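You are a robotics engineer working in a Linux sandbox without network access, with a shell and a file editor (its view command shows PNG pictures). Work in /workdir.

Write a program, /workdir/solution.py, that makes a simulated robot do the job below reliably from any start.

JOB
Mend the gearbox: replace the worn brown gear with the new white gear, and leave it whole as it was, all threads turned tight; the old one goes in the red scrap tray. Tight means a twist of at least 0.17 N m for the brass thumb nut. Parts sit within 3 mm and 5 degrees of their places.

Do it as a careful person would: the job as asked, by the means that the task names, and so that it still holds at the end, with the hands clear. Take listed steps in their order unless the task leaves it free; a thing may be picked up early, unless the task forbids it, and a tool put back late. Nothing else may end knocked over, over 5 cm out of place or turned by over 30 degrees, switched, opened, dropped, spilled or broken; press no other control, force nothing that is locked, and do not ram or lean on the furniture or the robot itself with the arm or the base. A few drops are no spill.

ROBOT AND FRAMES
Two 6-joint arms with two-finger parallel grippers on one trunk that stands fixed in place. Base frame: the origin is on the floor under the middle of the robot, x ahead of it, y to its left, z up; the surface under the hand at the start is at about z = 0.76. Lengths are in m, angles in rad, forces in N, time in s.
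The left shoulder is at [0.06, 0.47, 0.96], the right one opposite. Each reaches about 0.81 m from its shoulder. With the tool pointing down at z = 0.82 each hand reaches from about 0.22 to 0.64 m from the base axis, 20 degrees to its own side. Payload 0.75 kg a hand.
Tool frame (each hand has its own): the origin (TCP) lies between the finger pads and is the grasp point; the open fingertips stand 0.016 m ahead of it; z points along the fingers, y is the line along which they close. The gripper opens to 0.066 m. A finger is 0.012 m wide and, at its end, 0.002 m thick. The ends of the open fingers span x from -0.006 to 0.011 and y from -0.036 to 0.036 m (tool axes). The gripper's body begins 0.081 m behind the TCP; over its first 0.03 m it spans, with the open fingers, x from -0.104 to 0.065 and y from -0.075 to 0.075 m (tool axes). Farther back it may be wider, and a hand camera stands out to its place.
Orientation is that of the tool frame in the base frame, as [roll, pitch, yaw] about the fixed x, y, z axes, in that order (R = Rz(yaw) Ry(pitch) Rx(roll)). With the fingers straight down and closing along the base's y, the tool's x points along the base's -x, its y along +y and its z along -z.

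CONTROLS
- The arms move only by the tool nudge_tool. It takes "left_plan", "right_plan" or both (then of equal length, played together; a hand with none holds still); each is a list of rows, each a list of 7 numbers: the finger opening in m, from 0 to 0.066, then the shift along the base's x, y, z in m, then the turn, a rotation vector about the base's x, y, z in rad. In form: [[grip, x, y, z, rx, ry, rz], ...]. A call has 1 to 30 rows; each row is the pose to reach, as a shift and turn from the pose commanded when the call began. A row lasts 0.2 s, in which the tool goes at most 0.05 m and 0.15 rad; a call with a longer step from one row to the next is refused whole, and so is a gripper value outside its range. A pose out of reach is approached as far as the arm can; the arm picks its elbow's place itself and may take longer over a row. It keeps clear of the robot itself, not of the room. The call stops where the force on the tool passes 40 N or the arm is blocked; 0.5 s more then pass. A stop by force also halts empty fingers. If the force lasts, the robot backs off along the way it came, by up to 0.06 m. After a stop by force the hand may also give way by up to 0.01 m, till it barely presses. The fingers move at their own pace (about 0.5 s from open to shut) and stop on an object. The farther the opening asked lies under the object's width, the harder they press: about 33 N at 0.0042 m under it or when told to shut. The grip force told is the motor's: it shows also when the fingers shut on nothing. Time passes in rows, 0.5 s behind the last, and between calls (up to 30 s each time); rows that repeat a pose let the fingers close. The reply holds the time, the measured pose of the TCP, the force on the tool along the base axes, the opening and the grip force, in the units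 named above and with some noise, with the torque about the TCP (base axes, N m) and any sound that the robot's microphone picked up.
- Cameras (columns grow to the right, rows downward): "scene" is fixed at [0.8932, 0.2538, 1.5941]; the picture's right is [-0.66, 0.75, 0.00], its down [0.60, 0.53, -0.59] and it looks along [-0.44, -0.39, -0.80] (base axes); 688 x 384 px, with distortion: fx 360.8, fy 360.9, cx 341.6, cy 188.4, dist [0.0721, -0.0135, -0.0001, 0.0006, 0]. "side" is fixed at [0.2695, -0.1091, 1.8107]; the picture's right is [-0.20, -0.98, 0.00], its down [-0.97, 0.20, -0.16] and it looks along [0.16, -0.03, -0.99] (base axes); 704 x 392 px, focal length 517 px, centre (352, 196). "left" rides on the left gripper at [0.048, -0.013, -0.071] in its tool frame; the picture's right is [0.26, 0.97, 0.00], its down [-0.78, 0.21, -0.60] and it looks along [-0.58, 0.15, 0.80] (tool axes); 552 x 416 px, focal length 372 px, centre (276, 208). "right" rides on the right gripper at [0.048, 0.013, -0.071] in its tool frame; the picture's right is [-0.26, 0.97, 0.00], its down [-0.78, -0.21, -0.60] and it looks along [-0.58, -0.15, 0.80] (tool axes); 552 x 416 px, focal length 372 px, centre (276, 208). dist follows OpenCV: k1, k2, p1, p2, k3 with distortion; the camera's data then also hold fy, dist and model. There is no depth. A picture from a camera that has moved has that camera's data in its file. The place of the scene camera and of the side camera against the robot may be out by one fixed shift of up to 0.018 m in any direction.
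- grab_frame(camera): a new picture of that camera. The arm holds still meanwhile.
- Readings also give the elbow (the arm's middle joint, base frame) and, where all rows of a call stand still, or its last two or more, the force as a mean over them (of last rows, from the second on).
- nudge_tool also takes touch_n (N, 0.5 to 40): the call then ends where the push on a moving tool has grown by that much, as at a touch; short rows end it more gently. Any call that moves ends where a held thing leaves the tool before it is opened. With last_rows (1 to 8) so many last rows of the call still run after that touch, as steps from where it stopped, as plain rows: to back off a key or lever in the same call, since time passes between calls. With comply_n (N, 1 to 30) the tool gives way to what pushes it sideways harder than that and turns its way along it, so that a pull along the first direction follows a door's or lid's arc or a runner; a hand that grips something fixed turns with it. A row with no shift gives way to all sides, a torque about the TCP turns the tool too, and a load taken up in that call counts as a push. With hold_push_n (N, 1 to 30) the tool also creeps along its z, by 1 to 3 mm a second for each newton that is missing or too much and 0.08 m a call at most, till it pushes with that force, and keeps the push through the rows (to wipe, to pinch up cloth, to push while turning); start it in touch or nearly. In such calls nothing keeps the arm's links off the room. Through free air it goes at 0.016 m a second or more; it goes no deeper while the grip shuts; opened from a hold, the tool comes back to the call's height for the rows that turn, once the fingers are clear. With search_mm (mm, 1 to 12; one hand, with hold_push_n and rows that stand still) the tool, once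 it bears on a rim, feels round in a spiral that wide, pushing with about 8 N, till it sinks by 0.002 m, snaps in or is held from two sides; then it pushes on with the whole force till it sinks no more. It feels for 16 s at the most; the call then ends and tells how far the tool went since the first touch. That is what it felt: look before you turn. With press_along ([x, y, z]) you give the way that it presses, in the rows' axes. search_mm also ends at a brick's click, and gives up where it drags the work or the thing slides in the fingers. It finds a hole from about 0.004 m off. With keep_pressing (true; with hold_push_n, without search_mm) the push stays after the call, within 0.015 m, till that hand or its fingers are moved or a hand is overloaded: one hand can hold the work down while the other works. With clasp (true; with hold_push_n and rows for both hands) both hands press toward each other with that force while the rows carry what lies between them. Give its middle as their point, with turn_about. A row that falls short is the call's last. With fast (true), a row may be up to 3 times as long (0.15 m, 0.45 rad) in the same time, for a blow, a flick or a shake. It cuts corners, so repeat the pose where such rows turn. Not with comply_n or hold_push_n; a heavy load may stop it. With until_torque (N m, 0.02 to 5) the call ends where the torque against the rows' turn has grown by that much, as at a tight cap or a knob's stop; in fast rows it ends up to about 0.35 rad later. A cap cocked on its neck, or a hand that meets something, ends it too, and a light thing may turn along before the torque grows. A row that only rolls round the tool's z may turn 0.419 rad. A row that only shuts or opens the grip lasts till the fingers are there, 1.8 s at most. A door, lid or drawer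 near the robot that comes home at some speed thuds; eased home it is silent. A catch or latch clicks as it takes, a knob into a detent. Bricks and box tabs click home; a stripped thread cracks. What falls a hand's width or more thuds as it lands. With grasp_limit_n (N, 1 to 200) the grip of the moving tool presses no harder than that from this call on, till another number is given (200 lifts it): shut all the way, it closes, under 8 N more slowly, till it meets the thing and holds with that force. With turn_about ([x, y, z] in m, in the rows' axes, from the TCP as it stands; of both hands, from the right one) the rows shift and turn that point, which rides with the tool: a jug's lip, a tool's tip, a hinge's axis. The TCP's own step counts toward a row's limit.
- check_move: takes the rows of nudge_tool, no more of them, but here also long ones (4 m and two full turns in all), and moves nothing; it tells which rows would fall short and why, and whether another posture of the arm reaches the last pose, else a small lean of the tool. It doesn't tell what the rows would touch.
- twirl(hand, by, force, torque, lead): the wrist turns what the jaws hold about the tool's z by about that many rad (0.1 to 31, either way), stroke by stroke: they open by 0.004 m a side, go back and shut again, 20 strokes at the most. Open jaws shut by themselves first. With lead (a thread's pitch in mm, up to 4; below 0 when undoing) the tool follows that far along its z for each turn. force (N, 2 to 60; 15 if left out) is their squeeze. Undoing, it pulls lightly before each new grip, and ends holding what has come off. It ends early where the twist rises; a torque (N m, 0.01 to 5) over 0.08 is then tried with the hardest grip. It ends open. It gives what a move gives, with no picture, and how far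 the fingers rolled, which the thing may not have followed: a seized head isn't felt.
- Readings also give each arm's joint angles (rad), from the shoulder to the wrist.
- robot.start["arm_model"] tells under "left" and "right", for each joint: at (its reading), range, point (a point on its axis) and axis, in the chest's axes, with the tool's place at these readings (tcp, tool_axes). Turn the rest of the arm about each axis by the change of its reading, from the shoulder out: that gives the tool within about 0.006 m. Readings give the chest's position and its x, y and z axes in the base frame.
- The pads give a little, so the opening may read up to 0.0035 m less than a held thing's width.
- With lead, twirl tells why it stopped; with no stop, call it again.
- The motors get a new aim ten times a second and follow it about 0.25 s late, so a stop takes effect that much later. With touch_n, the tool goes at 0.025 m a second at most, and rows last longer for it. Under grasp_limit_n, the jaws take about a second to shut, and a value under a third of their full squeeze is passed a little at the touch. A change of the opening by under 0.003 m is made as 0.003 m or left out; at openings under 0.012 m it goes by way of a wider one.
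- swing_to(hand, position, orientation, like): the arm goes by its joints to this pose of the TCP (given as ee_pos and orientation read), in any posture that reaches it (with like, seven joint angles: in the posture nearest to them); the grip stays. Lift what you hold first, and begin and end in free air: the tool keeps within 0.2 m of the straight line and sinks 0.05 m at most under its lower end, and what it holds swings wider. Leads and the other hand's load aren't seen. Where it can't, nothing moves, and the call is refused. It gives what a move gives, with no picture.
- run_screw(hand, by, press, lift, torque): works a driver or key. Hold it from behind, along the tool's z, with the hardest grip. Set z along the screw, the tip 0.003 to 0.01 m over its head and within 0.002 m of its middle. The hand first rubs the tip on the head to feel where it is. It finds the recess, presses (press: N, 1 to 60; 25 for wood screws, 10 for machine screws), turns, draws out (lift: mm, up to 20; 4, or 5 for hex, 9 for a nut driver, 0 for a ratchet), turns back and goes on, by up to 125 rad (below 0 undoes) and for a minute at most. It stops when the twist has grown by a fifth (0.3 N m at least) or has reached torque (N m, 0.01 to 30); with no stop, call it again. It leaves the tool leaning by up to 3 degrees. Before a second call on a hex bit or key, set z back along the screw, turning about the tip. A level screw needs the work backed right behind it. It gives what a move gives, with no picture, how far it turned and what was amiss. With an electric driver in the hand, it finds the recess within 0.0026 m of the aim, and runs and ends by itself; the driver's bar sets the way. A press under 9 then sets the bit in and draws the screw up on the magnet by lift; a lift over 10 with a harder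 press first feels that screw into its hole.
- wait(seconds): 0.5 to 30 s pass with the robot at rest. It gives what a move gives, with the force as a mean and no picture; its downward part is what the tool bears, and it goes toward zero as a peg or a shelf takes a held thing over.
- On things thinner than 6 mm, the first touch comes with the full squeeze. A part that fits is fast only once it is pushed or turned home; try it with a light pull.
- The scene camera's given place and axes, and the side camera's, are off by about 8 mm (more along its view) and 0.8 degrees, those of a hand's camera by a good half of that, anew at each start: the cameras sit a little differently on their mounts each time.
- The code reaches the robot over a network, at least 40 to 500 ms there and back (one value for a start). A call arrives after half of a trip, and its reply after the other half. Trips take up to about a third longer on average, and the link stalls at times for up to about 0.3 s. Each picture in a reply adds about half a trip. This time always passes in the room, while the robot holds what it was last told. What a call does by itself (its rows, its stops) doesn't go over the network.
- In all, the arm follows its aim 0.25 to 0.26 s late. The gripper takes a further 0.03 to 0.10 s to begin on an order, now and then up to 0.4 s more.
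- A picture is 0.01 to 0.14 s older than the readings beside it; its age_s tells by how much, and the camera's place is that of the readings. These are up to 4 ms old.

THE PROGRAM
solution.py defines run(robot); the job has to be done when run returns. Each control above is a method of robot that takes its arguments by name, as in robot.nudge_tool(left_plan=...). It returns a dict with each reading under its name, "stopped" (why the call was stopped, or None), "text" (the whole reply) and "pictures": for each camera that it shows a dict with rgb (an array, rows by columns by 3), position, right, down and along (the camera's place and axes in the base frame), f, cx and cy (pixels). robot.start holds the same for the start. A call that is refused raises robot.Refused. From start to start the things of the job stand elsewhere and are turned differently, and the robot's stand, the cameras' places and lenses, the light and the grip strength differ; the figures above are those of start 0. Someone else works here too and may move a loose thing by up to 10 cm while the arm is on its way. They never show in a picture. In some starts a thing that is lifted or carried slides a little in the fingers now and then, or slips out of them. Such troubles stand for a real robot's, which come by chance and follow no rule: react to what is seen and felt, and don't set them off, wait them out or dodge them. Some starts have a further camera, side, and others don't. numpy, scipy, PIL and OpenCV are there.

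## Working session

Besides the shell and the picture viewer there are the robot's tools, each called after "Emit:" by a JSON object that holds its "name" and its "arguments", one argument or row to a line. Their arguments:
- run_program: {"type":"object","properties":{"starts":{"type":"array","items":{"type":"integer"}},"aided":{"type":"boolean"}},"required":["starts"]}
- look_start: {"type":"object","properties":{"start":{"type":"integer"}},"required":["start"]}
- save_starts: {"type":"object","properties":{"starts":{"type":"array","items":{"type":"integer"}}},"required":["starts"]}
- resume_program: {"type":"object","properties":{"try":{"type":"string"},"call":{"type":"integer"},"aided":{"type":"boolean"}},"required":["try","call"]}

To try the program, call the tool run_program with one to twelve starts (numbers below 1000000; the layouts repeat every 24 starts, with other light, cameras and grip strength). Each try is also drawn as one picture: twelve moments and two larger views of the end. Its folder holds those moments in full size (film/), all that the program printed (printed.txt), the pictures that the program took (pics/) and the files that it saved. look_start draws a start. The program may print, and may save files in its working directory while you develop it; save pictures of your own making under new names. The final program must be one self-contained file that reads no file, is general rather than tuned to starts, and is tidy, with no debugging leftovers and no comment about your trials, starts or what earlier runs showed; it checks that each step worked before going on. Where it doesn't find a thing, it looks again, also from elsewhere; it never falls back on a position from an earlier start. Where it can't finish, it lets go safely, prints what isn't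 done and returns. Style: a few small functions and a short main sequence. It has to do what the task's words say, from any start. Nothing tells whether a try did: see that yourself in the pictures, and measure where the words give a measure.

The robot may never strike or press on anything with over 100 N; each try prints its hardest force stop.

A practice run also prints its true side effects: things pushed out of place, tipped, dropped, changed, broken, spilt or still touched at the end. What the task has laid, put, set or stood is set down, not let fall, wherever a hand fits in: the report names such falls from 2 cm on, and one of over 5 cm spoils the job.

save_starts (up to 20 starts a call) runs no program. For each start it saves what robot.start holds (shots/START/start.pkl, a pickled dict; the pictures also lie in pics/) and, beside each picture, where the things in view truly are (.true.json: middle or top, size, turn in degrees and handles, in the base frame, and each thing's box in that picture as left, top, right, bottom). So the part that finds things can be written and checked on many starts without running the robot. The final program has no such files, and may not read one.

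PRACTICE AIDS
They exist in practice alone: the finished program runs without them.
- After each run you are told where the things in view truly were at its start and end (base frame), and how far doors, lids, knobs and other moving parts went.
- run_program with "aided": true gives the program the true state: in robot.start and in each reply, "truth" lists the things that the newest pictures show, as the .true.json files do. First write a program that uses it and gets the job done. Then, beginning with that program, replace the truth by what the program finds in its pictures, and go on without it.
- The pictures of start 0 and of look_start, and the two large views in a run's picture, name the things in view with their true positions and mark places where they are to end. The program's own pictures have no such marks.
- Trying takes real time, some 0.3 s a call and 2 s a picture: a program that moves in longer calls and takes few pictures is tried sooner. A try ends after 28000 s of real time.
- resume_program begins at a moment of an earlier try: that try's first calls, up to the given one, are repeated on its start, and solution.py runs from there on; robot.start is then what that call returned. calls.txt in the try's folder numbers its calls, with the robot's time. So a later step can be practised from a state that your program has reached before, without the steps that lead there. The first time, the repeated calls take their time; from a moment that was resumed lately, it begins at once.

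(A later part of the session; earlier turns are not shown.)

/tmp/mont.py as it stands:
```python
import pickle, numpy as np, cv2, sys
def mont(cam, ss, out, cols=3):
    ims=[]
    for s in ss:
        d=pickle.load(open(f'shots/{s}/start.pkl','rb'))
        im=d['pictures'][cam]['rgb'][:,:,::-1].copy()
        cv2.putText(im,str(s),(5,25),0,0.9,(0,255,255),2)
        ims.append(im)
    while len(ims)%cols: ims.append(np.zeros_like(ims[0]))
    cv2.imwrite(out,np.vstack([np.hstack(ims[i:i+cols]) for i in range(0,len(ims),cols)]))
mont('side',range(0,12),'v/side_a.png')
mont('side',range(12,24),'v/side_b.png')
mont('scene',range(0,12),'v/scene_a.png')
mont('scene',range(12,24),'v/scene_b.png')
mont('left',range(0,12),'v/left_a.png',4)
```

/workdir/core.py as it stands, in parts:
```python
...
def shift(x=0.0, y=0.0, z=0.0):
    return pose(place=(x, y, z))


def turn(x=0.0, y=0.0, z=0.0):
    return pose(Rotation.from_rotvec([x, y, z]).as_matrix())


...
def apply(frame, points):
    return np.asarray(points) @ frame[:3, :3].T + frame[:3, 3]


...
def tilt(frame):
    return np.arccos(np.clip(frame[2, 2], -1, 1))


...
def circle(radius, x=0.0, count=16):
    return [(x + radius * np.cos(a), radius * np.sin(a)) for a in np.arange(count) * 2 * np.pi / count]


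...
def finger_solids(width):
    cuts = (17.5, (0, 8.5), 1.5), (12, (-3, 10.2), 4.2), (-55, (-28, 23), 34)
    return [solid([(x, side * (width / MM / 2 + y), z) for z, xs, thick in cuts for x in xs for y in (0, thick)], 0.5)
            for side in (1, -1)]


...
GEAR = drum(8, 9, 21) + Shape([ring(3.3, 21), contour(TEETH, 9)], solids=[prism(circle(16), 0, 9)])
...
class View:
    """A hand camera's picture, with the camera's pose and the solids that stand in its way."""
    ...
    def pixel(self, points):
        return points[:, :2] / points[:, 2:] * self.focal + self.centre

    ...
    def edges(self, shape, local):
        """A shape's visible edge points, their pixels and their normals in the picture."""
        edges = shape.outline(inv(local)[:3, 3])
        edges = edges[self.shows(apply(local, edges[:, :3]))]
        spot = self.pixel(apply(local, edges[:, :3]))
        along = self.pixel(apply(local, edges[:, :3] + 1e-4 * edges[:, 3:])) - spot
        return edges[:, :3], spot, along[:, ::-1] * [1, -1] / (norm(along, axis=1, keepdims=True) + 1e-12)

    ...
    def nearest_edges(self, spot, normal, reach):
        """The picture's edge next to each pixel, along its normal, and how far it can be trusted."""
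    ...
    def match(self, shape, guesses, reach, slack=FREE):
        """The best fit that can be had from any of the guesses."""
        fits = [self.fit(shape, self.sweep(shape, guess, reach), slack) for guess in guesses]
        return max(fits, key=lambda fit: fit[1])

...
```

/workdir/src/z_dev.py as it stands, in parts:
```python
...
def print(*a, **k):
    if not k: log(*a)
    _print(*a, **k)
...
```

```bash
cd /workdir; ls runs/018_start0 | head -20; cat runs/018_start0/log.txt | cut -c1-190
```

```text
calls.txt
chart.png
film
film.png
log.txt
o001.jpg
o002.jpg
o003.jpg
o004.jpg
o005.jpg
o006.jpg
o007.jpg
o008.jpg
o009.jpg
o010.jpg
o018.jpg
o019.jpg
o020.jpg
o021.jpg
o022.jpg
[0 p0 t0] STEP 0 prepare real 0 cpu 0
[2 p1 t2]       match fingers 0.95 at [ 295.8 -520.9 1028.4] tilt 179.1 yaw 168.2
[2 p1 t2]       fit fingers 0.95 at [ 295.8 -520.9 1028.4] tilt 179.1 yaw 168.2
[4 p2 t4]       match fingers 0.95 at [ 301.9  521.2 1021.3] tilt 179.3 yaw -168.3
[4 p2 t4]       fit fingers 0.95 at [ 302.   521.2 1021.3] tilt 179.3 yaw -168.3
[6 p3 t8]       match box 0.88 at [ 516.7 -137.5  843.1] tilt 1.0 yaw -83.4
[6 p3 t8]       match box 0.88 at [ 516.7 -137.5  843.1] tilt 1.1 yaw -83.4
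[6 p3 t8]       match box 0.88 at [ 516.7 -137.5  843.1] tilt 1.1 yaw -83.4
[6 p3 t8]       match box 0.19 at [ 506.2 -227.8  880.6] tilt 3.4 yaw -1.9
[6 p3 t8]       match box 0.17 at [ 506.2 -232.3  876.3] tilt 1.1 yaw 6.6
[6 p3 t8]       match box 0.17 at [ 508.8 -251.   866.3] tilt 2.7 yaw 12.9
[6 p3 t8]       match box 0.38 at [ 522.  -228.8  843. ] tilt 0.5 yaw 89.4
[6 p3 t8]       match box 0.35 at [ 555.5 -241.7  848.5] tilt 4.4 yaw 96.1
[6 p3 t8]       match box 0.34 at [ 534.5 -227.9  843.4] tilt 1.6 yaw 104.3
[6 p3 t8]       match box 0.19 at [ 575.2 -120.5  875.5] tilt 1.2 yaw -175.9
[6 p3 t8]       match box 0.33 at [ 565.7 -177.4  844.2] tilt 2.1 yaw -173.0
[6 p3 t8]       match box 0.26 at [ 565.1 -173.3  845.8] tilt 2.0 yaw -167.4
[8 p4 t10]       match fingers 0.95 at [ 460.7 -163.7  999.5] tilt 174.3 yaw -143.5
[8 p4 t10]       fit fingers 0.95 at [ 460.7 -163.7  999.5] tilt 174.3 yaw -143.5
[8 p4 t10]       track box 0.88 at [ 515.7 -131.5  843.1] tilt 0.9 yaw -83.4
[10 p5 t14]       match fingers 0.95 at [ 509.9 -168.2  938.9] tilt 171.3 yaw -91.9
[10 p5 t14]       fit fingers 0.95 at [ 509.9 -168.2  938.9] tilt 171.3 yaw -91.9
[10 p5 t14]       track box 0.78 at [ 519.9 -125.4  846.1] tilt 0.7 yaw -83.2
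[12 p6 t17]       match fingers 0.95 at [ 495.6 -160.9  954.1] tilt 162.4 yaw -57.5
[12 p6 t17]       fit fingers 0.95 at [ 495.6 -160.9  954.1] tilt 162.4 yaw -57.5
[12 p6 t17]       track box 0.83 at [ 519.9 -121.   845.2] tilt 0.1 yaw -79.5
[14 p7 t22]       match fingers 0.92 at [ 452.8 -187.4  962.3] tilt 157.0 yaw -144.2
[14 p7 t22]       fit fingers 0.92 at [ 452.8 -187.4  962.3] tilt 157.0 yaw -144.2
[14 p7 t22]       track box 0.84 at [ 518.  -121.1  844.5] tilt 0.1 yaw -79.4
[16 p8 t26]       match fingers 0.95 at [ 484.8 -134.4  968.1] tilt 163.1 yaw 131.4
[16 p8 t26]       fit fingers 0.95 at [ 484.8 -134.4  968.1] tilt 163.1 yaw 131.4
[16 p8 t26]       track box 0.90 at [ 518.8 -120.   842.7] tilt 0.1 yaw -79.5
[18 p9 t30]       match fingers 0.91 at [ 476.8 -100.3  936.4] tilt 168.1 yaw 165.4
[18 p9 t30]       fit fingers 0.91 at [ 476.8 -100.3  936.4] tilt 168.1 yaw 165.5
[18 p9 t30]       track box 0.84 at [ 518.5 -120.3  842.3] tilt 0.2 yaw -79.5
[20 p10 t34]       match fingers 0.92 at [ 493.9 -129.3  935.9] tilt 177.3 yaw -142.4
[20 p10 t34]       fit fingers 0.92 at [ 493.9 -129.3  935.9] tilt 177.3 yaw -142.4
[20 p10 t34]       track box 0.87 at [ 518.2 -121.   843.6] tilt 0.0 yaw -79.6
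[34 p17 t56]   offsets [ 0.    0.5  -0.6   0.56 -0.61 -3.9 ] mount [ 44.21  14.81 -68.58] box [ 518.29 -120.92  843.46] -79.52519767842388 tray [ 0.38 -0.27  0.76]
[34 p17 t56] STEP 1 draw_near real 76 cpu 10
[34 p17 t56]   slide by [-30. -80.] -> 0.524
[36 p18 t59]       track box 0.89 at [ 518.1 -120.9  843.7] tilt 0.1 yaw -79.5
[38 p19 t63]       track box 0.76 at [ 518.6 -120.9  843.8] tilt 0.2 yaw -79.7
[39 p19 t66]     settle miss [ 0.2 -2.4 -3.1] r G [45.7 -0.3 15.3] z[-22.1  -0.4] F[-9.1 -5.2  1.3] w66.1
[40 p20 t66]       track box 0.73 at [ 518.6 -120.9  843.6] tilt 0.1 yaw -79.7
[41 p20 t69]     settle miss [2.4 0.3 2.9] r G [34.8  2.4  1. ] z[-22.5   0.3] F[-5.  -1.6  1.5] w66.1
[42 p21 t69]       track box 0.69 at [ 518.5 -121.   843.6] tilt 0.0 yaw -79.6
[43 p21 t72]     settle miss [-1.7  0.  -3.9] r G [34.3 -1.7 -5.8] z[-22.2   0.1] F[ 2.4 -0.2  2. ] w66.1
[44 p22 t72]       track box 0.71 at [ 518.4 -121.4  843.6] tilt 0.1 yaw -79.6
[45 p22 t76]     settle miss [-1.5  2.3  1.2] r G [32.1 -1.1 -0.6] z[-22.4  -0.6] F[-8.2 -3.8  1.7] w66.1
[46 p23 t76]       track box 0.73 at [ 518.6 -120.7  843.4] tilt 0.1 yaw -79.6
[47 p23 t78]     grip r G [33.  -0.5 -0.4] z[-22.4  -0.4] F[-4.4 -1.2  1.9] w55.1 ff 33.0
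[54 p23 t90]       STOP stopped in row 5 (right hand): the arm was blocked; the commanded pose is now the measured one
[55 p23 t91]     drag [-29.78 -80.06  -0.  ] came [-40.33 -42.42   0.  ] r W [ 483.8 -195.7  845.2] z[-8.5 22.2] F[-4.1 -2.8  0.7] w55.9
[56 p23 t92]     grip r G [32.5 -0.5  2.1] z[-23.5  -4.4] F[-4.9 -1.8  0.5] w65.7 ff 0.0
[57 p23 t95]     line miss [2.8 1.6 1.4] r G [31.4  2.6 33.4] z[-23.5  -4. ] F[ 0.7 -0.5 -5.2] w65.7
[59 p24 t99]       track box 0.29 at [ 478.  -160.8  841.3] tilt 0.0 yaw -77.5
[59 p24 t99]       match box 0.23 at [ 493.8 -213.2  850.5] tilt 3.2 yaw -74.4
[59 p24 t99]       match box 0.19 at [ 501.2 -246.9  860.4] tilt 1.4 yaw -67.2
[59 p24 t99]       match box 0.21 at [ 499.8 -238.7  862.1] tilt 2.2 yaw -59.1
[59 p24 t99]       match box 0.18 at [ 486.9 -276.1  862.9] tilt 1.8 yaw 18.5
[59 p24 t99]       match box 0.20 at [ 488.2 -278.3  864.3] tilt 0.6 yaw 20.9
[59 p24 t99]       match box 0.17 at [ 492.1 -283.3  866.1] tilt 1.5 yaw 30.5
[59 p24 t99]       match box 0.23 at [ 542.3 -292.2  854. ] tilt 2.0 yaw 105.7
[59 p24 t99]       match box 0.22 at [ 553.  -297.5  844.2] tilt 1.6 yaw 112.5
[59 p24 t99]       match box 0.22 at [ 550.3 -285.   859.7] tilt 1.7 yaw 120.8
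[59 p24 t99]       match box 0.20 at [ 574.9 -255.4  858.5] tilt 2.1 yaw -164.3
[59 p24 t99]       match box 0.22 at [ 546.9 -267.9  831.3] tilt 1.7 yaw -158.4
[59 p24 t99]       match box 0.19 at [ 576.3 -251.3  840.4] tilt 5.0 yaw -149.5
[61 p25 t102]       match box 0.92 at [ 470.4 -161.5  842.7] tilt 0.1 yaw -68.9
[61 p25 t102]       match box 0.92 at [ 470.4 -161.5  842.7] tilt 0.1 yaw -68.9
[61 p25 t102]       match box 0.92 at [ 470.4 -161.5  842.8] tilt 0.1 yaw -68.9
[61 p25 t102]       match box 0.18 at [ 483.3 -282.6  861.9] tilt 1.6 yaw 14.2
[61 p25 t102]       match box 0.22 at [ 493.1 -280.3  853. ] tilt 5.5 yaw 22.7
[61 p25 t102]       match box 0.18 at [ 483.3 -276.7  875.6] tilt 3.9 yaw 27.3
[61 p25 t102]       match box 0.34 at [ 503.  -249.5  836.9] tilt 3.2 yaw 105.1
[61 p25 t102]       match box 0.41 at [ 504.8 -248.4  841.2] tilt 3.2 yaw 110.2
[61 p25 t102]       match box 0.23 at [ 521.5 -254.3  845.3] tilt 0.8 yaw 118.2
[61 p25 t102]       match box 0.18 at [ 508.4 -227.8  807.2] tilt 2.2 yaw -168.0
[61 p25 t102]       match box 0.15 at [ 521.5 -218.4  840.3] tilt 3.3 yaw -163.6
[61 p25 t102]       match box 0.17 at [ 520.3 -238.3  836.2] tilt 6.2 yaw -152.6
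[63 p26 t107]       track box 0.76 at [ 471.  -162.5  843.9] tilt 0.1 yaw -69.0
[64 p26 t110]     settle miss [ 0.1 -1.2 -0.1] r G [31.1 -0.3 17.9] z[-0.3 -0.2] F[1.6 0.7 2.7] w65.7
[65 p27 t110]       track box 0.72 at [ 471.  -162.5  843.7] tilt 0.2 yaw -69.0
[66 p27 t114]     settle miss [ 0.2 -1.1  0.5] r G [31.1 -0.2 -3.5] z[0.1 0.1] F[2.4 0.1 3.5] w65.7
[67 p28 t114]       track box 0.73 at [ 471.1 -162.8  843.7] tilt 0.3 yaw -69.1
[68 p28 t116]     grip r G [30.9 -0.1 -4. ] z[0.2 0. ] F[-0.9 -2.8  2.8] w55.1 ff 32.7
[73 p28 t125]       STOP stopped in row 5 (right hand): the arm was blocked; the commanded pose is now the measured one
[74 p28 t126]     drag [ 12.52 -40.93   0.  ] came [-6.88 -8.8   0.  ] r G [36.6 -9.7 -2.9] z[-2.6 -1.4] F[-1.8 -1.9 -1.1] w55.5
[75 p28 t128]     grip r G [31.4 -0.1 -3. ] z[-2.3 -1.4] F[2.6 1.1 1. ] w66.1 ff 0.1
[76 p28 t130]     line miss [3.9 3.  3.1] r G [30.   4.6 30.1] z[-2.6 -0.6] F[ 1.   0.2 -6. ] w66.1
[78 p29 t134]       track box 0.90 at [ 460.6 -170.9  843.3] tilt 0.1 yaw -64.9
[80 p30 t139]       track box 0.74 at [ 461.2 -170.7  844. ] tilt 0.2 yaw -64.9
[81 p30 t142]     settle miss [1.2 0.7 1.7] r G [29.9  1.4 19.7] z[-0.1  0.2] F[-1.8 -0.7  1.8] w66.1
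[82 p31 t142]       track box 0.72 at [ 461.3 -170.9  843.7] tilt 0.2 yaw -64.9
[83 p31 t145]     settle miss [ 9.6  4.4 23.3] r G [30.1 10.6 19.3] z[-0.1  3.4] F[ 2.5  2.5 21.1] w65.4
[84 p32 t145]       track box 0.74 at [ 461.3 -171.1  843.8] tilt 0.1 yaw -65.0
[85 p32 t148]       STOP stopped in row 9 (right hand): the force on the tool passed its limit at 40 N (the readings are from after the stop); the commanded pose is now the me
[85 p32 t148]     settle miss [10.   4.8 23. ] r G [29.9 11.1 19. ] z[-0.6  3.1] F[-1.8  0.2  0.6] w65.7
[86 p33 t148]       track box 0.74 at [ 461.1 -170.8  843.6] tilt 0.1 yaw -65.0
[87 p33 t151]     settle miss [ 9.8  2.4 22.8] r G [32.   9.8 18.8] z[-0.1  2.9] F[ 4.7  1.1 17.7] w65.7
[88 p34 t151]       track box 0.73 at [ 461.3 -171.1  843.5] tilt 0.1 yaw -65.0
[89 p34 t154]     settle miss [ 9.8  2.4 23. ] r G [32.   9.9 19. ] z[-0.2  3. ] F[ 8.1  2.7 37.9] w65.7
[90 p35 t154]       track box 0.74 at [ 461.4 -171.5  843.6] tilt 0.2 yaw -64.9
[91 p35 t156]       STOP stopped in row 6 (right hand): the force on the tool passed its limit at 41 N (the readings are from after the stop); the commanded pose is now the me
[91 p35 t156]     settle miss [ 9.5  3.1 22.9] r G [31.3  9.9 18.9] z[-0.2  2.9] F[-0.6 -0.6  1.5] w66.1
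[92 p36 t156]       track box 0.76 at [ 461.1 -171.   843.3] tilt 0.1 yaw -64.9
[93 p36 t159]     settle miss [10.3  2.8 23.6] r G [31.8 10.5 19.6] z[-0.3  3.5] F[ 3.4  0.4 15.5] w65.4
[94 p37 t159]       track box 0.75 at [ 461.2 -171.3  843.6] tilt 0.1 yaw -64.9
[95 p37 t161]     grip r G [30.4  0.3 17.4] z[-0.1  1.2] F[-5.2 -3.8 21.9] w20.1 ff 32.9
[100 p37 t170]       STOP stopped in row 5 (right hand): the arm was blocked (hand on something outside); the commanded pose is now the measured one
[101 p37 t171]     drag [ 20.39 -32.32   0.  ] came [-3.04  2.44  0.  ] r G [26.9 -1.4 17.8] z[-3.  -0.9] F[-1.4 -0.3  0.7] w15.6
[102 p37 t173]     grip r G [31.6  0.1 18.2] z[-2.7 -0.9] F[-5.3 -4.9  0.1] w65.7 ff 0.1
[103 p37 t176]     line miss [1.8 1.2 2.4] r G [31.3  2.2 50.6] z[-2.9 -0.4] F[ 4.6  2.7 -4.7] w65.7
[105 p38 t180]       track box 0.89 at [ 460.7 -170.9  843.5] tilt 0.1 yaw -65.0
[107 p39 t184]       track box 0.77 at [ 461.1 -170.7  843.9] tilt 0.1 yaw -64.9
[108 p39 t187]     settle miss [ 0.6 -1.9  2. ] r G [32.  -0.3 20. ] z[-0.1 -0. ] F[2.1 2.5 2.6] w65.7
[109 p40 t187]       track box 0.68 at [ 461.2 -170.8  843.8] tilt 0.1 yaw -65.0
[110 p40 t190]     settle miss [ 7.5  0.5 22.4] r G [32.7  7.  18.4] z[0.1 2.3] F[-3.  -3.3 24. ] w66.1
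[111 p41 t190]       track box 0.73 at [ 461.5 -170.8  843.6] tilt 0.2 yaw -65.0
[112 p41 t193]       STOP stopped in row 7 (right hand): the force on the tool passed its limit at 41 N (the readings are from after the stop); the commanded pose is now the me
[112 p41 t193]     settle miss [ 6.9  0.6 22.4] r G [32.4  6.5 18.4] z[-0.1  2. ] F[-1.1 -0.6  1. ] w65.7
[113 p42 t193]       track box 0.74 at [ 461.3 -170.7  843.4] tilt 0.1 yaw -64.9
[114 p42 t196]     settle miss [10.2  2.1 23.4] r G [32.4 10.2 19.4] z[-0.2  3.1] F[ 2.6 -0.8 17.6] w65.4
[115 p43 t196]       track box 0.75 at [ 461.2 -171.2  843.7] tilt 0.1 yaw -65.0
[116 p43 t199]     settle miss [10.4  2.3 23.1] r G [32.3 10.4 19.1] z[-0.2  3. ] F[ 0.1 -3.3 34.3] w65.0
[117 p44 t199]       track box 0.73 at [ 461.3 -171.4  843.9] tilt 0.1 yaw -64.9
[118 p44 t201]       STOP stopped in row 5 (right hand): the force on the tool passed its limit at 43 N (the readings are from after the stop); the commanded pose is now the me
[118 p44 t201]     settle miss [10.4  3.  22.8] r G [31.7 10.7 18.8] z[-0.3  2.9] F[-1.7 -1.2  1.3] w65.7
[119 p45 t201]       track box 0.75 at [ 461.1 -171.   843.7] tilt 0.2 yaw -65.0
[120 p45 t204]     settle miss [10.6  1.9 23.1] r G [32.8 10.5 19.1] z[-0.2  3. ] F[ 0.  -1.8 16.5] w65.4
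[121 p46 t204]       track box 0.74 at [ 461.3 -171.2  843.9] tilt 0.2 yaw -65.0
[122 p46 t206]     grip r G [30.7  0.5 17. ] z[0.  0.8] F[-4.3 -3.5 23.4] w20.5 ff 32.9
[124 p46 t210]       SOUND ['heard: pop']
[127 p46 t215]       STOP stopped in row 4 (right hand): the arm was blocked (hand on something outside); the commanded pose is now the measured one
[128 p46 t216]     drag [ 20.34 -32.32   0.  ] came [-3.44  5.5   0.  ] r G [24.2 -0.2 17.9] z[-4.1 -0.8] F[0.7 0.8 2.7] w11.4
[129 p46 t217]       SOUND ['heard: snap']
[129 p46 t217]     grip r G [31.2  0.6 17.9] z[-3.8 -0.7] F[-1.5 -1.1 -0.1] w65.7 ff 0.0
[130 p46 t220]     line miss [2.3 1.9 0.4] r G [30.4  3.5 48.3] z[-3.9 -0.3] F[ 0.1 -0.3 -6. ] w65.7
[132 p47 t224]       track box 0.89 at [ 460.7 -170.7  843.5] tilt 0.1 yaw -64.9
[134 p48 t228]       track box 0.71 at [ 461.3 -170.7  843.8] tilt 0.2 yaw -64.9
[135 p48 t232]     settle miss [-1.5 -2.3 -0.9] r G [31.5 -2.3 17.1] z[-0.1 -0. ] F[-0.9 -0.2  3.2] w65.7
[136 p49 t232]       track box 0.70 at [ 461.2 -170.8  843.9] tilt 0.2 yaw -65.0
[137 p49 t235]     settle miss [ 1.1  0.8 -0.3] r G [29.7  1.3 -4.3] z[0.2 0.1] F[-1.4 -0.8  3. ] w65.7
[138 p50 t235]       track box 0.73 at [ 461.1 -171.   843.7] tilt 0.2 yaw -64.9
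[139 p50 t237]     grip r G [29.5 -0.1 -4.6] z[ 0.1 -0.3] F[0.8 1.1 5.9] w55.1 ff 33.0
[147 p50 t250]       STOP stopped in row 3 (right hand): the arm was blocked; the commanded pose is now the measured one
[148 p50 t251]     drag [ 20.34 -32.57  -0.  ] came [ 17.81 -24.41   0.  ] r G [59.2  5.7 -3. ] z[-2.6 -2.5] F[-0.9 -0.6  0. ] w55.5
[149 p50 t252]     grip r G [29.  -0.3 -3.2] z[-2.8 -2.5] F[-1.2 -1.3  0. ] w66.1 ff 0.1
[150 p50 t255]     line miss [2.7 0.6 0.6] r G [29.6  2.4 27.4] z[-2.6 -2.3] F[ 1.3  0.1 -5.5] w66.1
[152 p51 t259]       match fingers 0.94 at [ 425.9 -220.2 1004.4] tilt 175.3 yaw -146.9
[152 p51 t259]       fit fingers 0.94 at [ 425.9 -220.2 1004.4] tilt 175.3 yaw -146.9
[152 p51 t259]       track box 0.88 at [ 474.8 -194.3  843.4] tilt 0.1 yaw -61.2
[154 p52 t262]       match fingers 0.95 at [ 459.6 -237.1  950.9] tilt 170.9 yaw -95.5
[154 p52 t262]       fit fingers 0.95 at [ 459.6 -237.1  950.9] tilt 170.9 yaw -95.5
[154 p52 t262]       track box 0.83 at [ 473.6 -198.4  846. ] tilt 0.7 yaw -65.0
[156 p53 t265]       match fingers 0.95 at [ 449.6 -232.7  957.6] tilt 162.2 yaw -61.4
[156 p53 t265]       fit fingers 0.95 at [ 449.6 -232.7  957.6] tilt 162.2 yaw -61.4
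[156 p53 t265]       track box 0.87 at [ 475.4 -195.8  845.2] tilt 0.0 yaw -61.9
[158 p54 t270]       match fingers 0.93 at [ 406.2 -258.2  960. ] tilt 156.3 yaw -147.7
[158 p54 t270]       fit fingers 0.93 at [ 406.2 -258.2  960. ] tilt 156.3 yaw -147.7
[158 p54 t270]       track box 0.88 at [ 474.5 -195.   843.1] tilt 0.4 yaw -61.5
[160 p55 t274]       match fingers 0.94 at [ 438.2 -205.   962.8] tilt 162.8 yaw 127.6
[160 p55 t274]       fit fingers 0.94 at [ 438.2 -205.   962.8] tilt 162.7 yaw 127.6
[160 p55 t274]       track box 0.92 at [ 474.4 -194.1  840.3] tilt 0.2 yaw -61.9
[162 p56 t277]       match fingers 0.95 at [ 433.4 -172.6  934.1] tilt 167.8 yaw 161.9
[162 p56 t277]       fit fingers 0.95 at [ 433.4 -172.6  934.1] tilt 167.8 yaw 161.9
[162 p56 t277]       track box 0.86 at [ 474.6 -194.7  840.8] tilt 0.1 yaw -61.9
[164 p57 t282]       match fingers 0.94 at [ 453.5 -200.5  935. ] tilt 178.6 yaw -145.9
[164 p57 t282]       fit fingers 0.94 at [ 453.5 -200.6  935. ] tilt 178.6 yaw -145.9
[164 p57 t282]       track box 0.87 at [ 473.8 -195.3  841.3] tilt 0.0 yaw -61.8
[164 p57 t282]   offsets [-0.    0.36  0.04  0.54 -1.09 -3.38] mount [ 44.23  14.64 -68.67] box [ 474.09 -195.17  841.15] -61.7393553598955 tray [ 0.38 -0.27  0.76]
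[164 p57 t282] STEP 2 stage new gear real 468 cpu 20
[166 p58 t286]       match GEAR 0.25 at [ 448.6 -106.5  765.1] tilt 22.7 yaw 0.1
[166 p58 t286]       match GEAR 0.13 at [270.6  -9.7 771.5] tilt 20.9 yaw 4.9
[166 p58 t286]       match GEAR 0.09 at [204.1  61.1 773.3] tilt 22.7 yaw 4.0
[166 p58 t286]       match GEAR 0.63 at [458.5  13.8 765.2] tilt 22.3 yaw 0.4
[166 p58 t286]       match GEAR 0.21 at [375.5   2.3 755.9] tilt 21.7 yaw 6.8
[168 p59 t290]       match GEAR 0.24 at [556.7  32.7 769.2] tilt 25.0 yaw 1.7
[168 p59 t290]       match GEAR 0.59 at [458.7  15.  766.1] tilt 25.1 yaw 6.0
[168 p59 t290]       match GEAR 0.15 at [514.8 -44.  771.3] tilt 21.7 yaw 0.6
[168 p59 t290]       match GEAR 0.09 at [412.8  27.4 769.3] tilt 21.0 yaw 6.9
[168 p59 t290]       match GEAR 0.14 at [474.9  41.8 760.9] tilt 22.4 yaw 9.1
[168 p59 t290]   spot new gear [ 416. -404.  760.]
[168 p59 t290]   spot new gear [326. -23. 760.]
[170 p60 t294]       track GEAR 0.56 at [459.1  13.2 766.3] tilt 25.4 yaw 6.2
[171 p60 t298]     settle miss [ 0.4 -2.4  1.8] r W [462.3 -13.6 812.5] z[-1.4 29.5] F[-5.  -3.7  2.6] w36.1
[172 p61 t298]       track GEAR 0.54 at [459.1  13.6 765.4] tilt 25.0 yaw 6.0
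[173 p61 t301]     settle miss [ 0.7  0.9 -0.1] r W [462.3   1.7 790.9] z[-1.3 29.1] F[-0.6  0.   2.3] w36.1
[174 p62 t301]       track GEAR 0.54 at [459.5  14.5 764.6] tilt 25.3 yaw 4.5
[175 p62 t303]     grip r W [462.2   1.5 790.4] z[-1.2 29.1] F[4.5 4.4 2.6] w14.1 ff 33.2
[176 p63 t303]       fit GEAR 0.42 at [459.1  14.3 764.8] tilt 25.2 yaw 6.4
[176 p63 t303]       match GEAR 0.47 at [459.3  14.2 764.2] tilt 23.9 yaw 3.9
[176 p63 t303]     hold [ 3.17  0.5  28.68] tilt [-8.74 -0.27]
[177 p63 t306]     line miss [2.3 1.6 1.9] r W [464.5   3.1 812.3] z[-0.9 29.2] F[ 1.5  0.7 -6.8] w14.1
[179 p64 t310]       fit GEAR 0.38 at [ 423.  -393.9  815.6] tilt 2.1 yaw -28.9
[179 p64 t310]       match GEAR 0.44 at [ 421.7 -393.6  817.6] tilt 3.3 yaw -29.4
[179 p64 t310]     hold [ 3.17  0.5  28.68] tilt [-8.74 -0.27]
[180 p64 t315]       STOP stopped in row 18 (right hand): the force on the tool changed by as much as was asked; the commanded pose now lies on the row's line, as far along as 
[180 p64 t315]     send {'touch_n': 5} r W [ 413.7 -403.2  787.8] z[9.  2.1] F[ 0.3  0.3 -0.3] w14.1 M[ 0.15 -0.21  0.08] q6 -0.04
[181 p64 t316]     grip r W [ 411.  -403.1  787.5] z[8.2 2.2] F[-2.2  0.8 -0.8] w46.0 ff 0.0
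[182 p64 t320]     line miss [-0.8  0.1  0.5] r W [ 404.5 -404.6  827.6] z[7.9 2.1] F[ 3.4  0.2 -4.6] w46.0
[183 p65 t320]       track GEAR 0.55 at [ 415.2 -402.8  759.6] tilt 0.3 yaw -29.8
[183 p65 t320] DONE real 511
```

View /workdir/runs/018_start0/film.png

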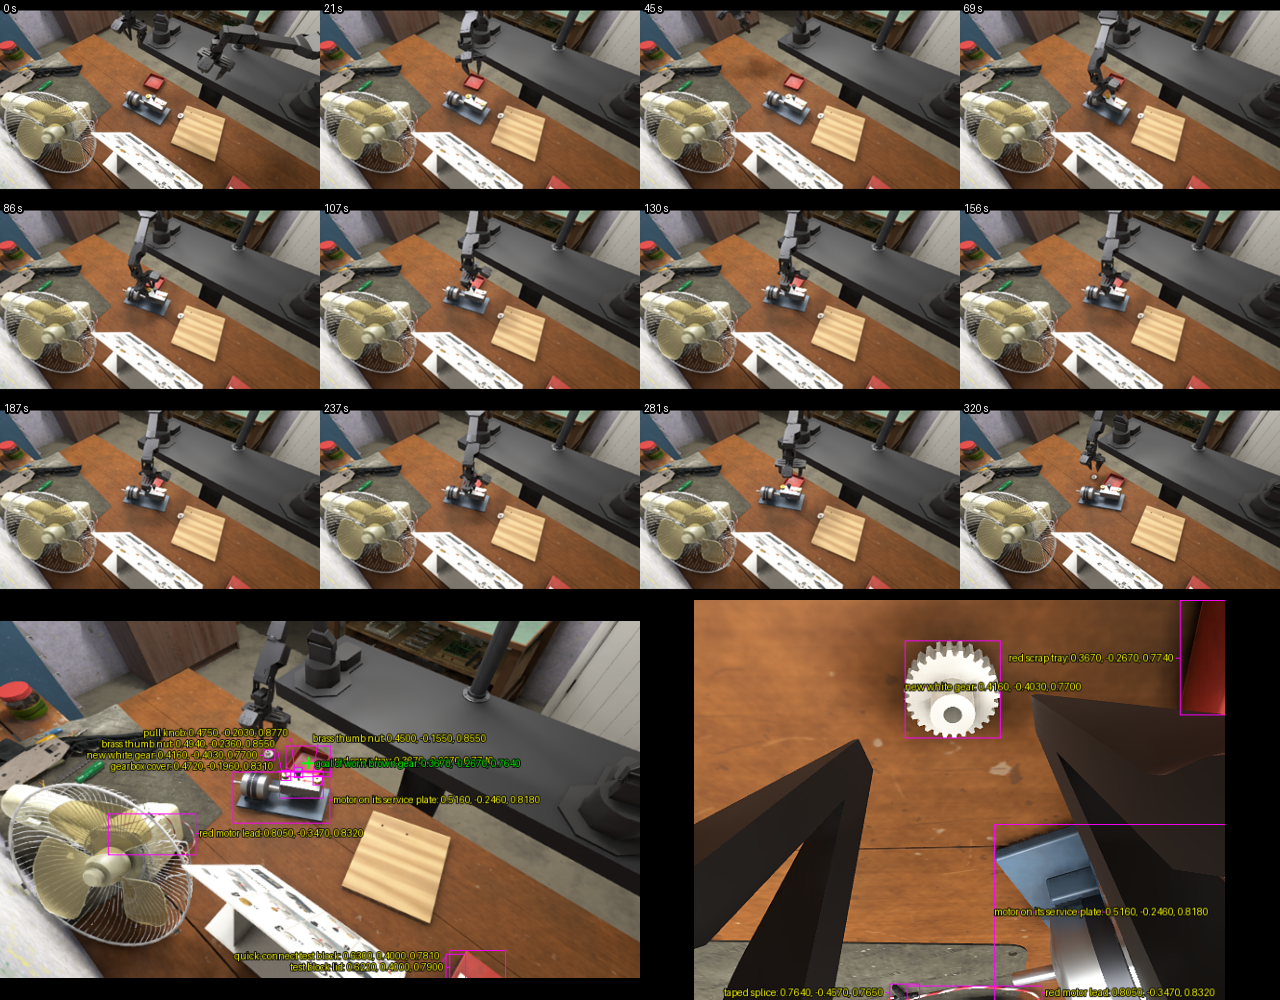

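```bash
cd /workdir && for s in 1 2 3; do echo == $s; sed -n '/STEP 2/,$p' runs/018_start$s/log.txt | cut -c1-170 | grep -v "^  File\|^    \|Traceback" | head -30; done; ls runs/018_start2/o*.jpg | tail -3; ls runs/018_start3/o*.jpg | tail -3; cat mont.py
```

```text
== 1
[86 p36 t179] STEP 2 stage new gear real 229 cpu 19
[88 p37 t184]       match GEAR 0.26 at [457.  220.2 761.9] tilt 21.9 yaw 4.9
[88 p37 t184]       match GEAR 0.29 at [381.8 201.2 757.5] tilt 23.7 yaw -2.5
[88 p37 t184]       match GEAR 0.15 at [327.3 464.6 764.2] tilt 21.6 yaw 3.0
[88 p37 t184]       match GEAR 0.20 at [397.3 491.2 756.3] tilt 21.6 yaw 6.5
[88 p37 t184]       match GEAR 0.10 at [283.6 318.1 773.1] tilt 22.1 yaw 10.2
[90 p38 t189]       match GEAR 0.32 at [617.2 313.3 761.5] tilt 24.1 yaw -0.4
[90 p38 t189]       match GEAR 0.10 at [410.4 262.4 767.2] tilt 22.9 yaw 10.1
[90 p38 t189]       match GEAR 0.54 at [469.2 285.7 767.6] tilt 1.2 yaw 4.5
[90 p38 t189]       match GEAR 0.21 at [404.5 206.6 760.4] tilt 20.6 yaw 1.3
[90 p38 t189]       match GEAR 0.20 at [535.2 314.7 764.1] tilt 22.3 yaw 1.9
[92 p39 t193]       match GEAR 0.49 at [470.  284.9 767.5] tilt 2.3 yaw 2.7
[92 p39 t193]       match GEAR 0.18 at [445.7 215.4 768.4] tilt 22.5 yaw 3.2
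[92 p39 t193]       match GEAR 0.18 at [532.2 313.2 766.3] tilt 21.5 yaw 2.0
[92 p39 t193]       match GEAR 0.09 at [516.9 368.5 763.2] tilt 22.6 yaw 6.4
[92 p39 t193]       match GEAR 0.11 at [550.1 400.8 757.5] tilt 21.9 yaw 9.4
[92 p39 t193] DONE real 246
== 2
[88 p34 t140] STEP 2 stage new gear real 220 cpu 19
[90 p35 t146]       match GEAR 0.32 at [612.  -58.5 754.7] tilt 22.9 yaw 9.6
[90 p35 t146]       match GEAR 0.57 at [602.1  15.6 763.5] tilt 35.1 yaw 9.2
[90 p35 t146]       match GEAR 0.28 at [672.1   7.7 770.7] tilt 20.8 yaw 1.7
[90 p35 t146]       match GEAR 0.16 at [475.7 131.3 771.6] tilt 19.7 yaw -3.5
[90 p35 t146]       match GEAR 0.14 at [509.2 134.1 766.6] tilt 1.5 yaw 6.7
[92 p36 t150]       match GEAR 0.16 at [601.8  80.9 760.3] tilt 22.2 yaw 7.5
[92 p36 t150]       match GEAR 0.02 at [549.8 -52.2 767.9] tilt 22.0 yaw 6.8
[92 p36 t150]       match GEAR 0.75 at [ 694.8 -169.2  763. ] tilt 23.4 yaw 4.4
[92 p36 t150]       match GEAR 0.74 at [695.9  -6.  765.2] tilt 26.0 yaw 2.0
[92 p36 t150]       match GEAR 0.27 at [597.2 -34.7 760.1] tilt 23.8 yaw 4.8
[92 p36 t150]   spot new gear [ 320. -353.  760.]
[92 p36 t150]   spot new gear [335. -29. 760.]
[95 p37 t158]       track GEAR 0.15 at [ 685.  -171.4  744.8] tilt 26.6 yaw 3.8
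<run_path>.Setback: the new gear is not where it was

[95 p37 t158] FAILED in step 2 Setback('the new gear is not where it was')
== 3
[145 p48 t254] STEP 2 stage new gear real 405 cpu 22
[147 p49 t257]       match GEAR 0.21 at [ 388.4 -120.7  772. ] tilt 21.4 yaw 2.0
[147 p49 t257]       match GEAR 0.35 at [355.1 171.1 757.5] tilt 31.7 yaw 0.4
[147 p49 t257]       match GEAR 0.18 at [430.1 -69.6 771.1] tilt 19.8 yaw 5.0
[147 p49 t257]       match GEAR 0.09 at [208.7  59.9 762.9] tilt 19.6 yaw 0.2
[147 p49 t257]       match GEAR 0.20 at [310.6 -55.  771.5] tilt 19.4 yaw 0.9
[150 p50 t267]       match GEAR 0.58 at [409.3 197.6 762.2] tilt 23.0 yaw 0.8
[150 p50 t267]       match GEAR 0.19 at [488.8 284.1 768.9] tilt 0.2 yaw 3.9
[150 p50 t267]       match GEAR 0.10 at [220.6  87.7 770.5] tilt 22.8 yaw 1.9
[150 p50 t267]       match GEAR 0.17 at [326.6 193.  765.6] tilt 22.7 yaw 2.5
[150 p50 t267]       match GEAR 0.08 at [351.4 305.5 763.7] tilt 23.3 yaw 3.0
[152 p51 t270]       match GEAR 0.47 at [409.3 193.4 769.7] tilt 20.6 yaw 0.3
[152 p51 t270]       match GEAR 0.19 at [496.4 199.2 765.5] tilt 22.7 yaw 6.6
[152 p51 t270]       match GEAR 0.06 at [440.4 274.4 763.2] tilt 21.9 yaw 4.4
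[152 p51 t270]       match GEAR 0.02 at [413.8 270.2 768. ] tilt 21.4 yaw 8.9
[152 p51 t270]       match GEAR 0.05 at [479.2 266.2 764.2] tilt 22.2 yaw 1.0
[152 p51 t270]   spot new gear [ 482. -437.  760.]
[152 p51 t270]   spot new gear [311.  13. 760.]
[154 p52 t275]       track GEAR 0.42 at [410.5 196.3 769.8] tilt 19.2 yaw 2.6
<run_path>.Setback: the new gear is not where it was

[154 p52 t275] FAILED in step 2 Setback('the new gear is not where it was')
runs/018_start2/o035.jpg
runs/018_start2/o036.jpg
runs/018_start2/o037.jpg
runs/018_start3/o050.jpg
runs/018_start3/o051.jpg
runs/018_start3/o052.jpg
import sys, cv2, numpy as np, os
def mont(files,out,cols=3,scale=1.0,rot=False,crop=None):
    ims=[]
    for f in files:
        im=cv2.imread(f)
        if crop: im=im[crop[1]:crop[3],crop[0]:crop[2]]
        if rot: im=im[::-1,::-1].copy()
        im=cv2.resize(im,None,fx=scale,fy=scale,interpolation=cv2.INTER_CUBIC)
        cv2.putText(im,os.path.basename(f)[:-4],(5,18),0,0.6,(0,255,255),2)
        ims.append(im)
    H=max(i.shape[0] for i in ims); W=max(i.shape[1] for i in ims)
    ims=[np.pad(i,((0,H-i.shape[0]),(0,W-i.shape[1]),(0,0))) for i in ims]
    while len(ims)%cols: ims.append(np.zeros_like(ims[0]))
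    cv2.imwrite(out,np.vstack([np.hstack(ims[i:i+cols]) for i in range(0,len(ims),cols)]))
if __name__=='__main__':
    mont(sys.argv[4:],sys.argv[1],int(sys.argv[2]),float(sys.argv[3]))
```

```bash
cd /workdir && python mont.py v/a.png 3 0.62 runs/018_start0/o062.jpg runs/018_start0/o063.jpg runs/018_start0/o065.jpg runs/018_start1/o039.jpg runs/018_start2/o036.jpg runs/018_start3/o052.jpg
```

```text
(no output)
```

View /workdir/v/a.png

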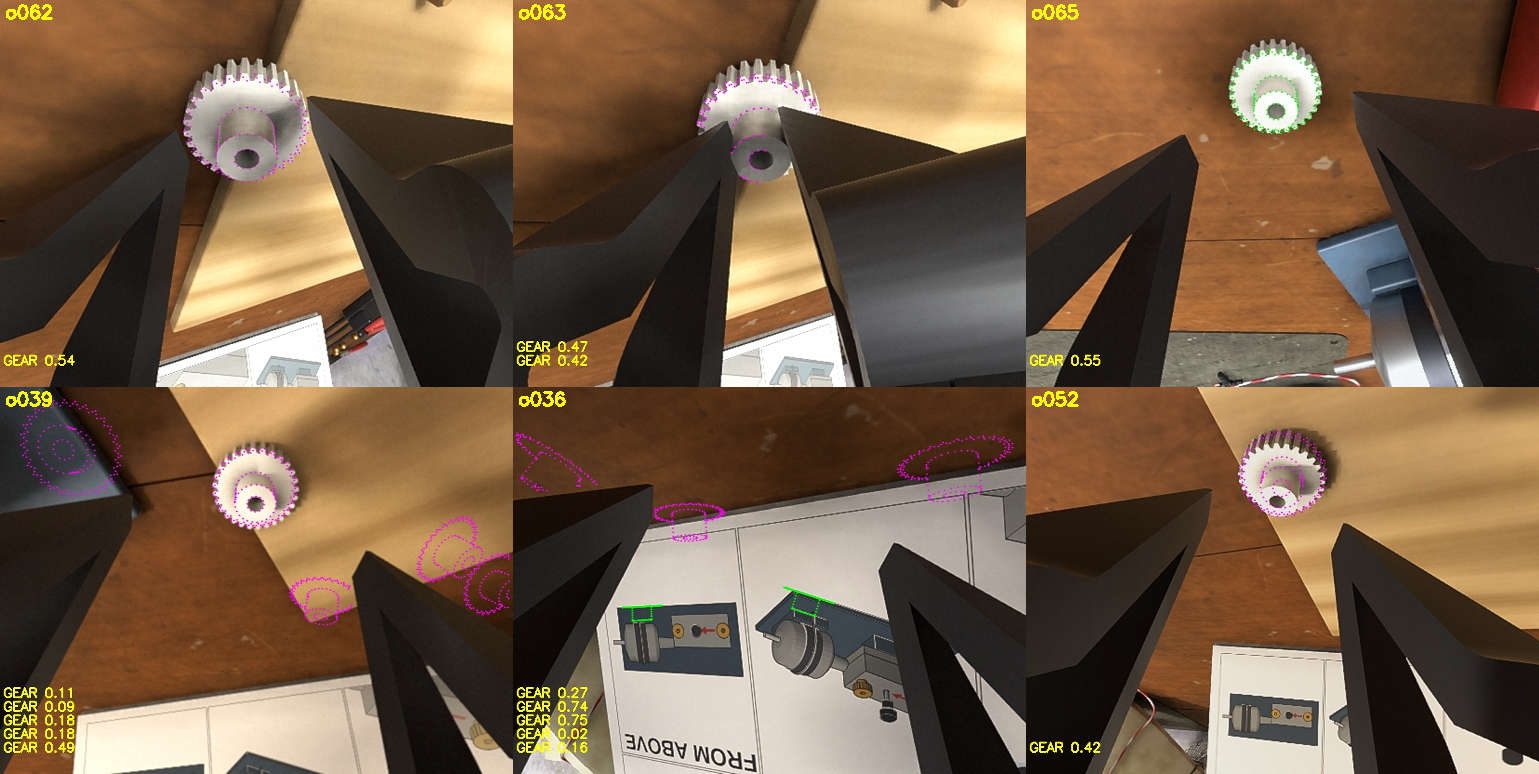

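```bash
cd /workdir && cat > tools.py <<'E'
import pickle,cv2,numpy as np
from core import *
np.set_printoptions(precision=2,suppress=True,linewidth=170)
def load(run,n):
    d=pickle.load(open(f'runs/{run}/v{n:03d}.pkl','rb'))
    rgb=cv2.imdecode(d['rgb'],1)
    v=View(dict(rgb=rgb,f=d['f'],cx=276,cy=208),d['camera'],[p@d['mount'] for p in finger_solids(d['width'])])
    return v,d
def zoom(v,shape,P,size=60,k=6,dots=True,centre=None):
    c=v.pixel(apply(inv(v.camera)@P,np.array([centre if centre is not None else (0,0,0.01)])))[0].astype(int)
    pad=np.pad(v.rgb,((200,200),(200,200),(0,0)))
    im=pad[c[1]-size+200:c[1]+size+200,c[0]-size+200:c[0]+size+200,::-1]
    im=cv2.resize(im,None,fx=k,fy=k,interpolation=cv2.INTER_CUBIC)
    if dots:
        pts,spot,normal=v.edges(shape,inv(v.camera)@P)
        found,trust=v.nearest_edges(spot,normal,2)
        good=(abs(((found-spot)*normal).sum(1))<0.8)&(trust>0.3)
        for u,g in zip(spot,good): cv2.circle(im,tuple((((u-c+size+.5)*k-.5)*16).astype(int)),24,(0,200,0) if g else (255,0,255),-1,cv2.LINE_AA,4)
    return im
def grid(ims,cols,out='v/a.png'):
    ims=list(ims)
    while len(ims)%cols: ims.append(np.zeros_like(ims[0]))
    cv2.imwrite(out,np.vstack([np.hstack(ims[i:i+cols]) for i in range(0,len(ims),cols)]))
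E
cat > /tmp/g1.py <<'E'
import sys; sys.path.insert(0,'/workdir')
from tools import *
ims=[];im2=[]
for run,n,g in (('018_start0',62,None),('018_start0',65,shift(.4152,-.4028,.7596)),('018_start1',39,shift(.470,.2849,.7675))):
    v,d=load(run,n)
    gs=[g@turn(z=a) for a in (0,.07,.14)] if g is not None else [shift(.4595,.0145,.7646)@turn(.44*np.cos(a),.44*np.sin(a))@turn(z=b) for a in np.arange(16)*np.pi/8 for b in (0,.07,.14)]
    P,s=v.match(GEAR,gs,12); print(s,P[:3,3],np.degrees(tilt(P)))
    ims.append(zoom(v,GEAR,P,52,5)); im2.append(zoom(v,GEAR,P,52,5,False))
grid(ims+im2,3)
E
python /tmp/g1.py
```

```text
0.5290697674418605 [0.46 0.01 0.76] 24.453586663282575
0.6031746031746031 [ 0.42 -0.4   0.76] 0.4422138438996252
0.5159574468085106 [0.47 0.29 0.77] 0.768124827925279
```

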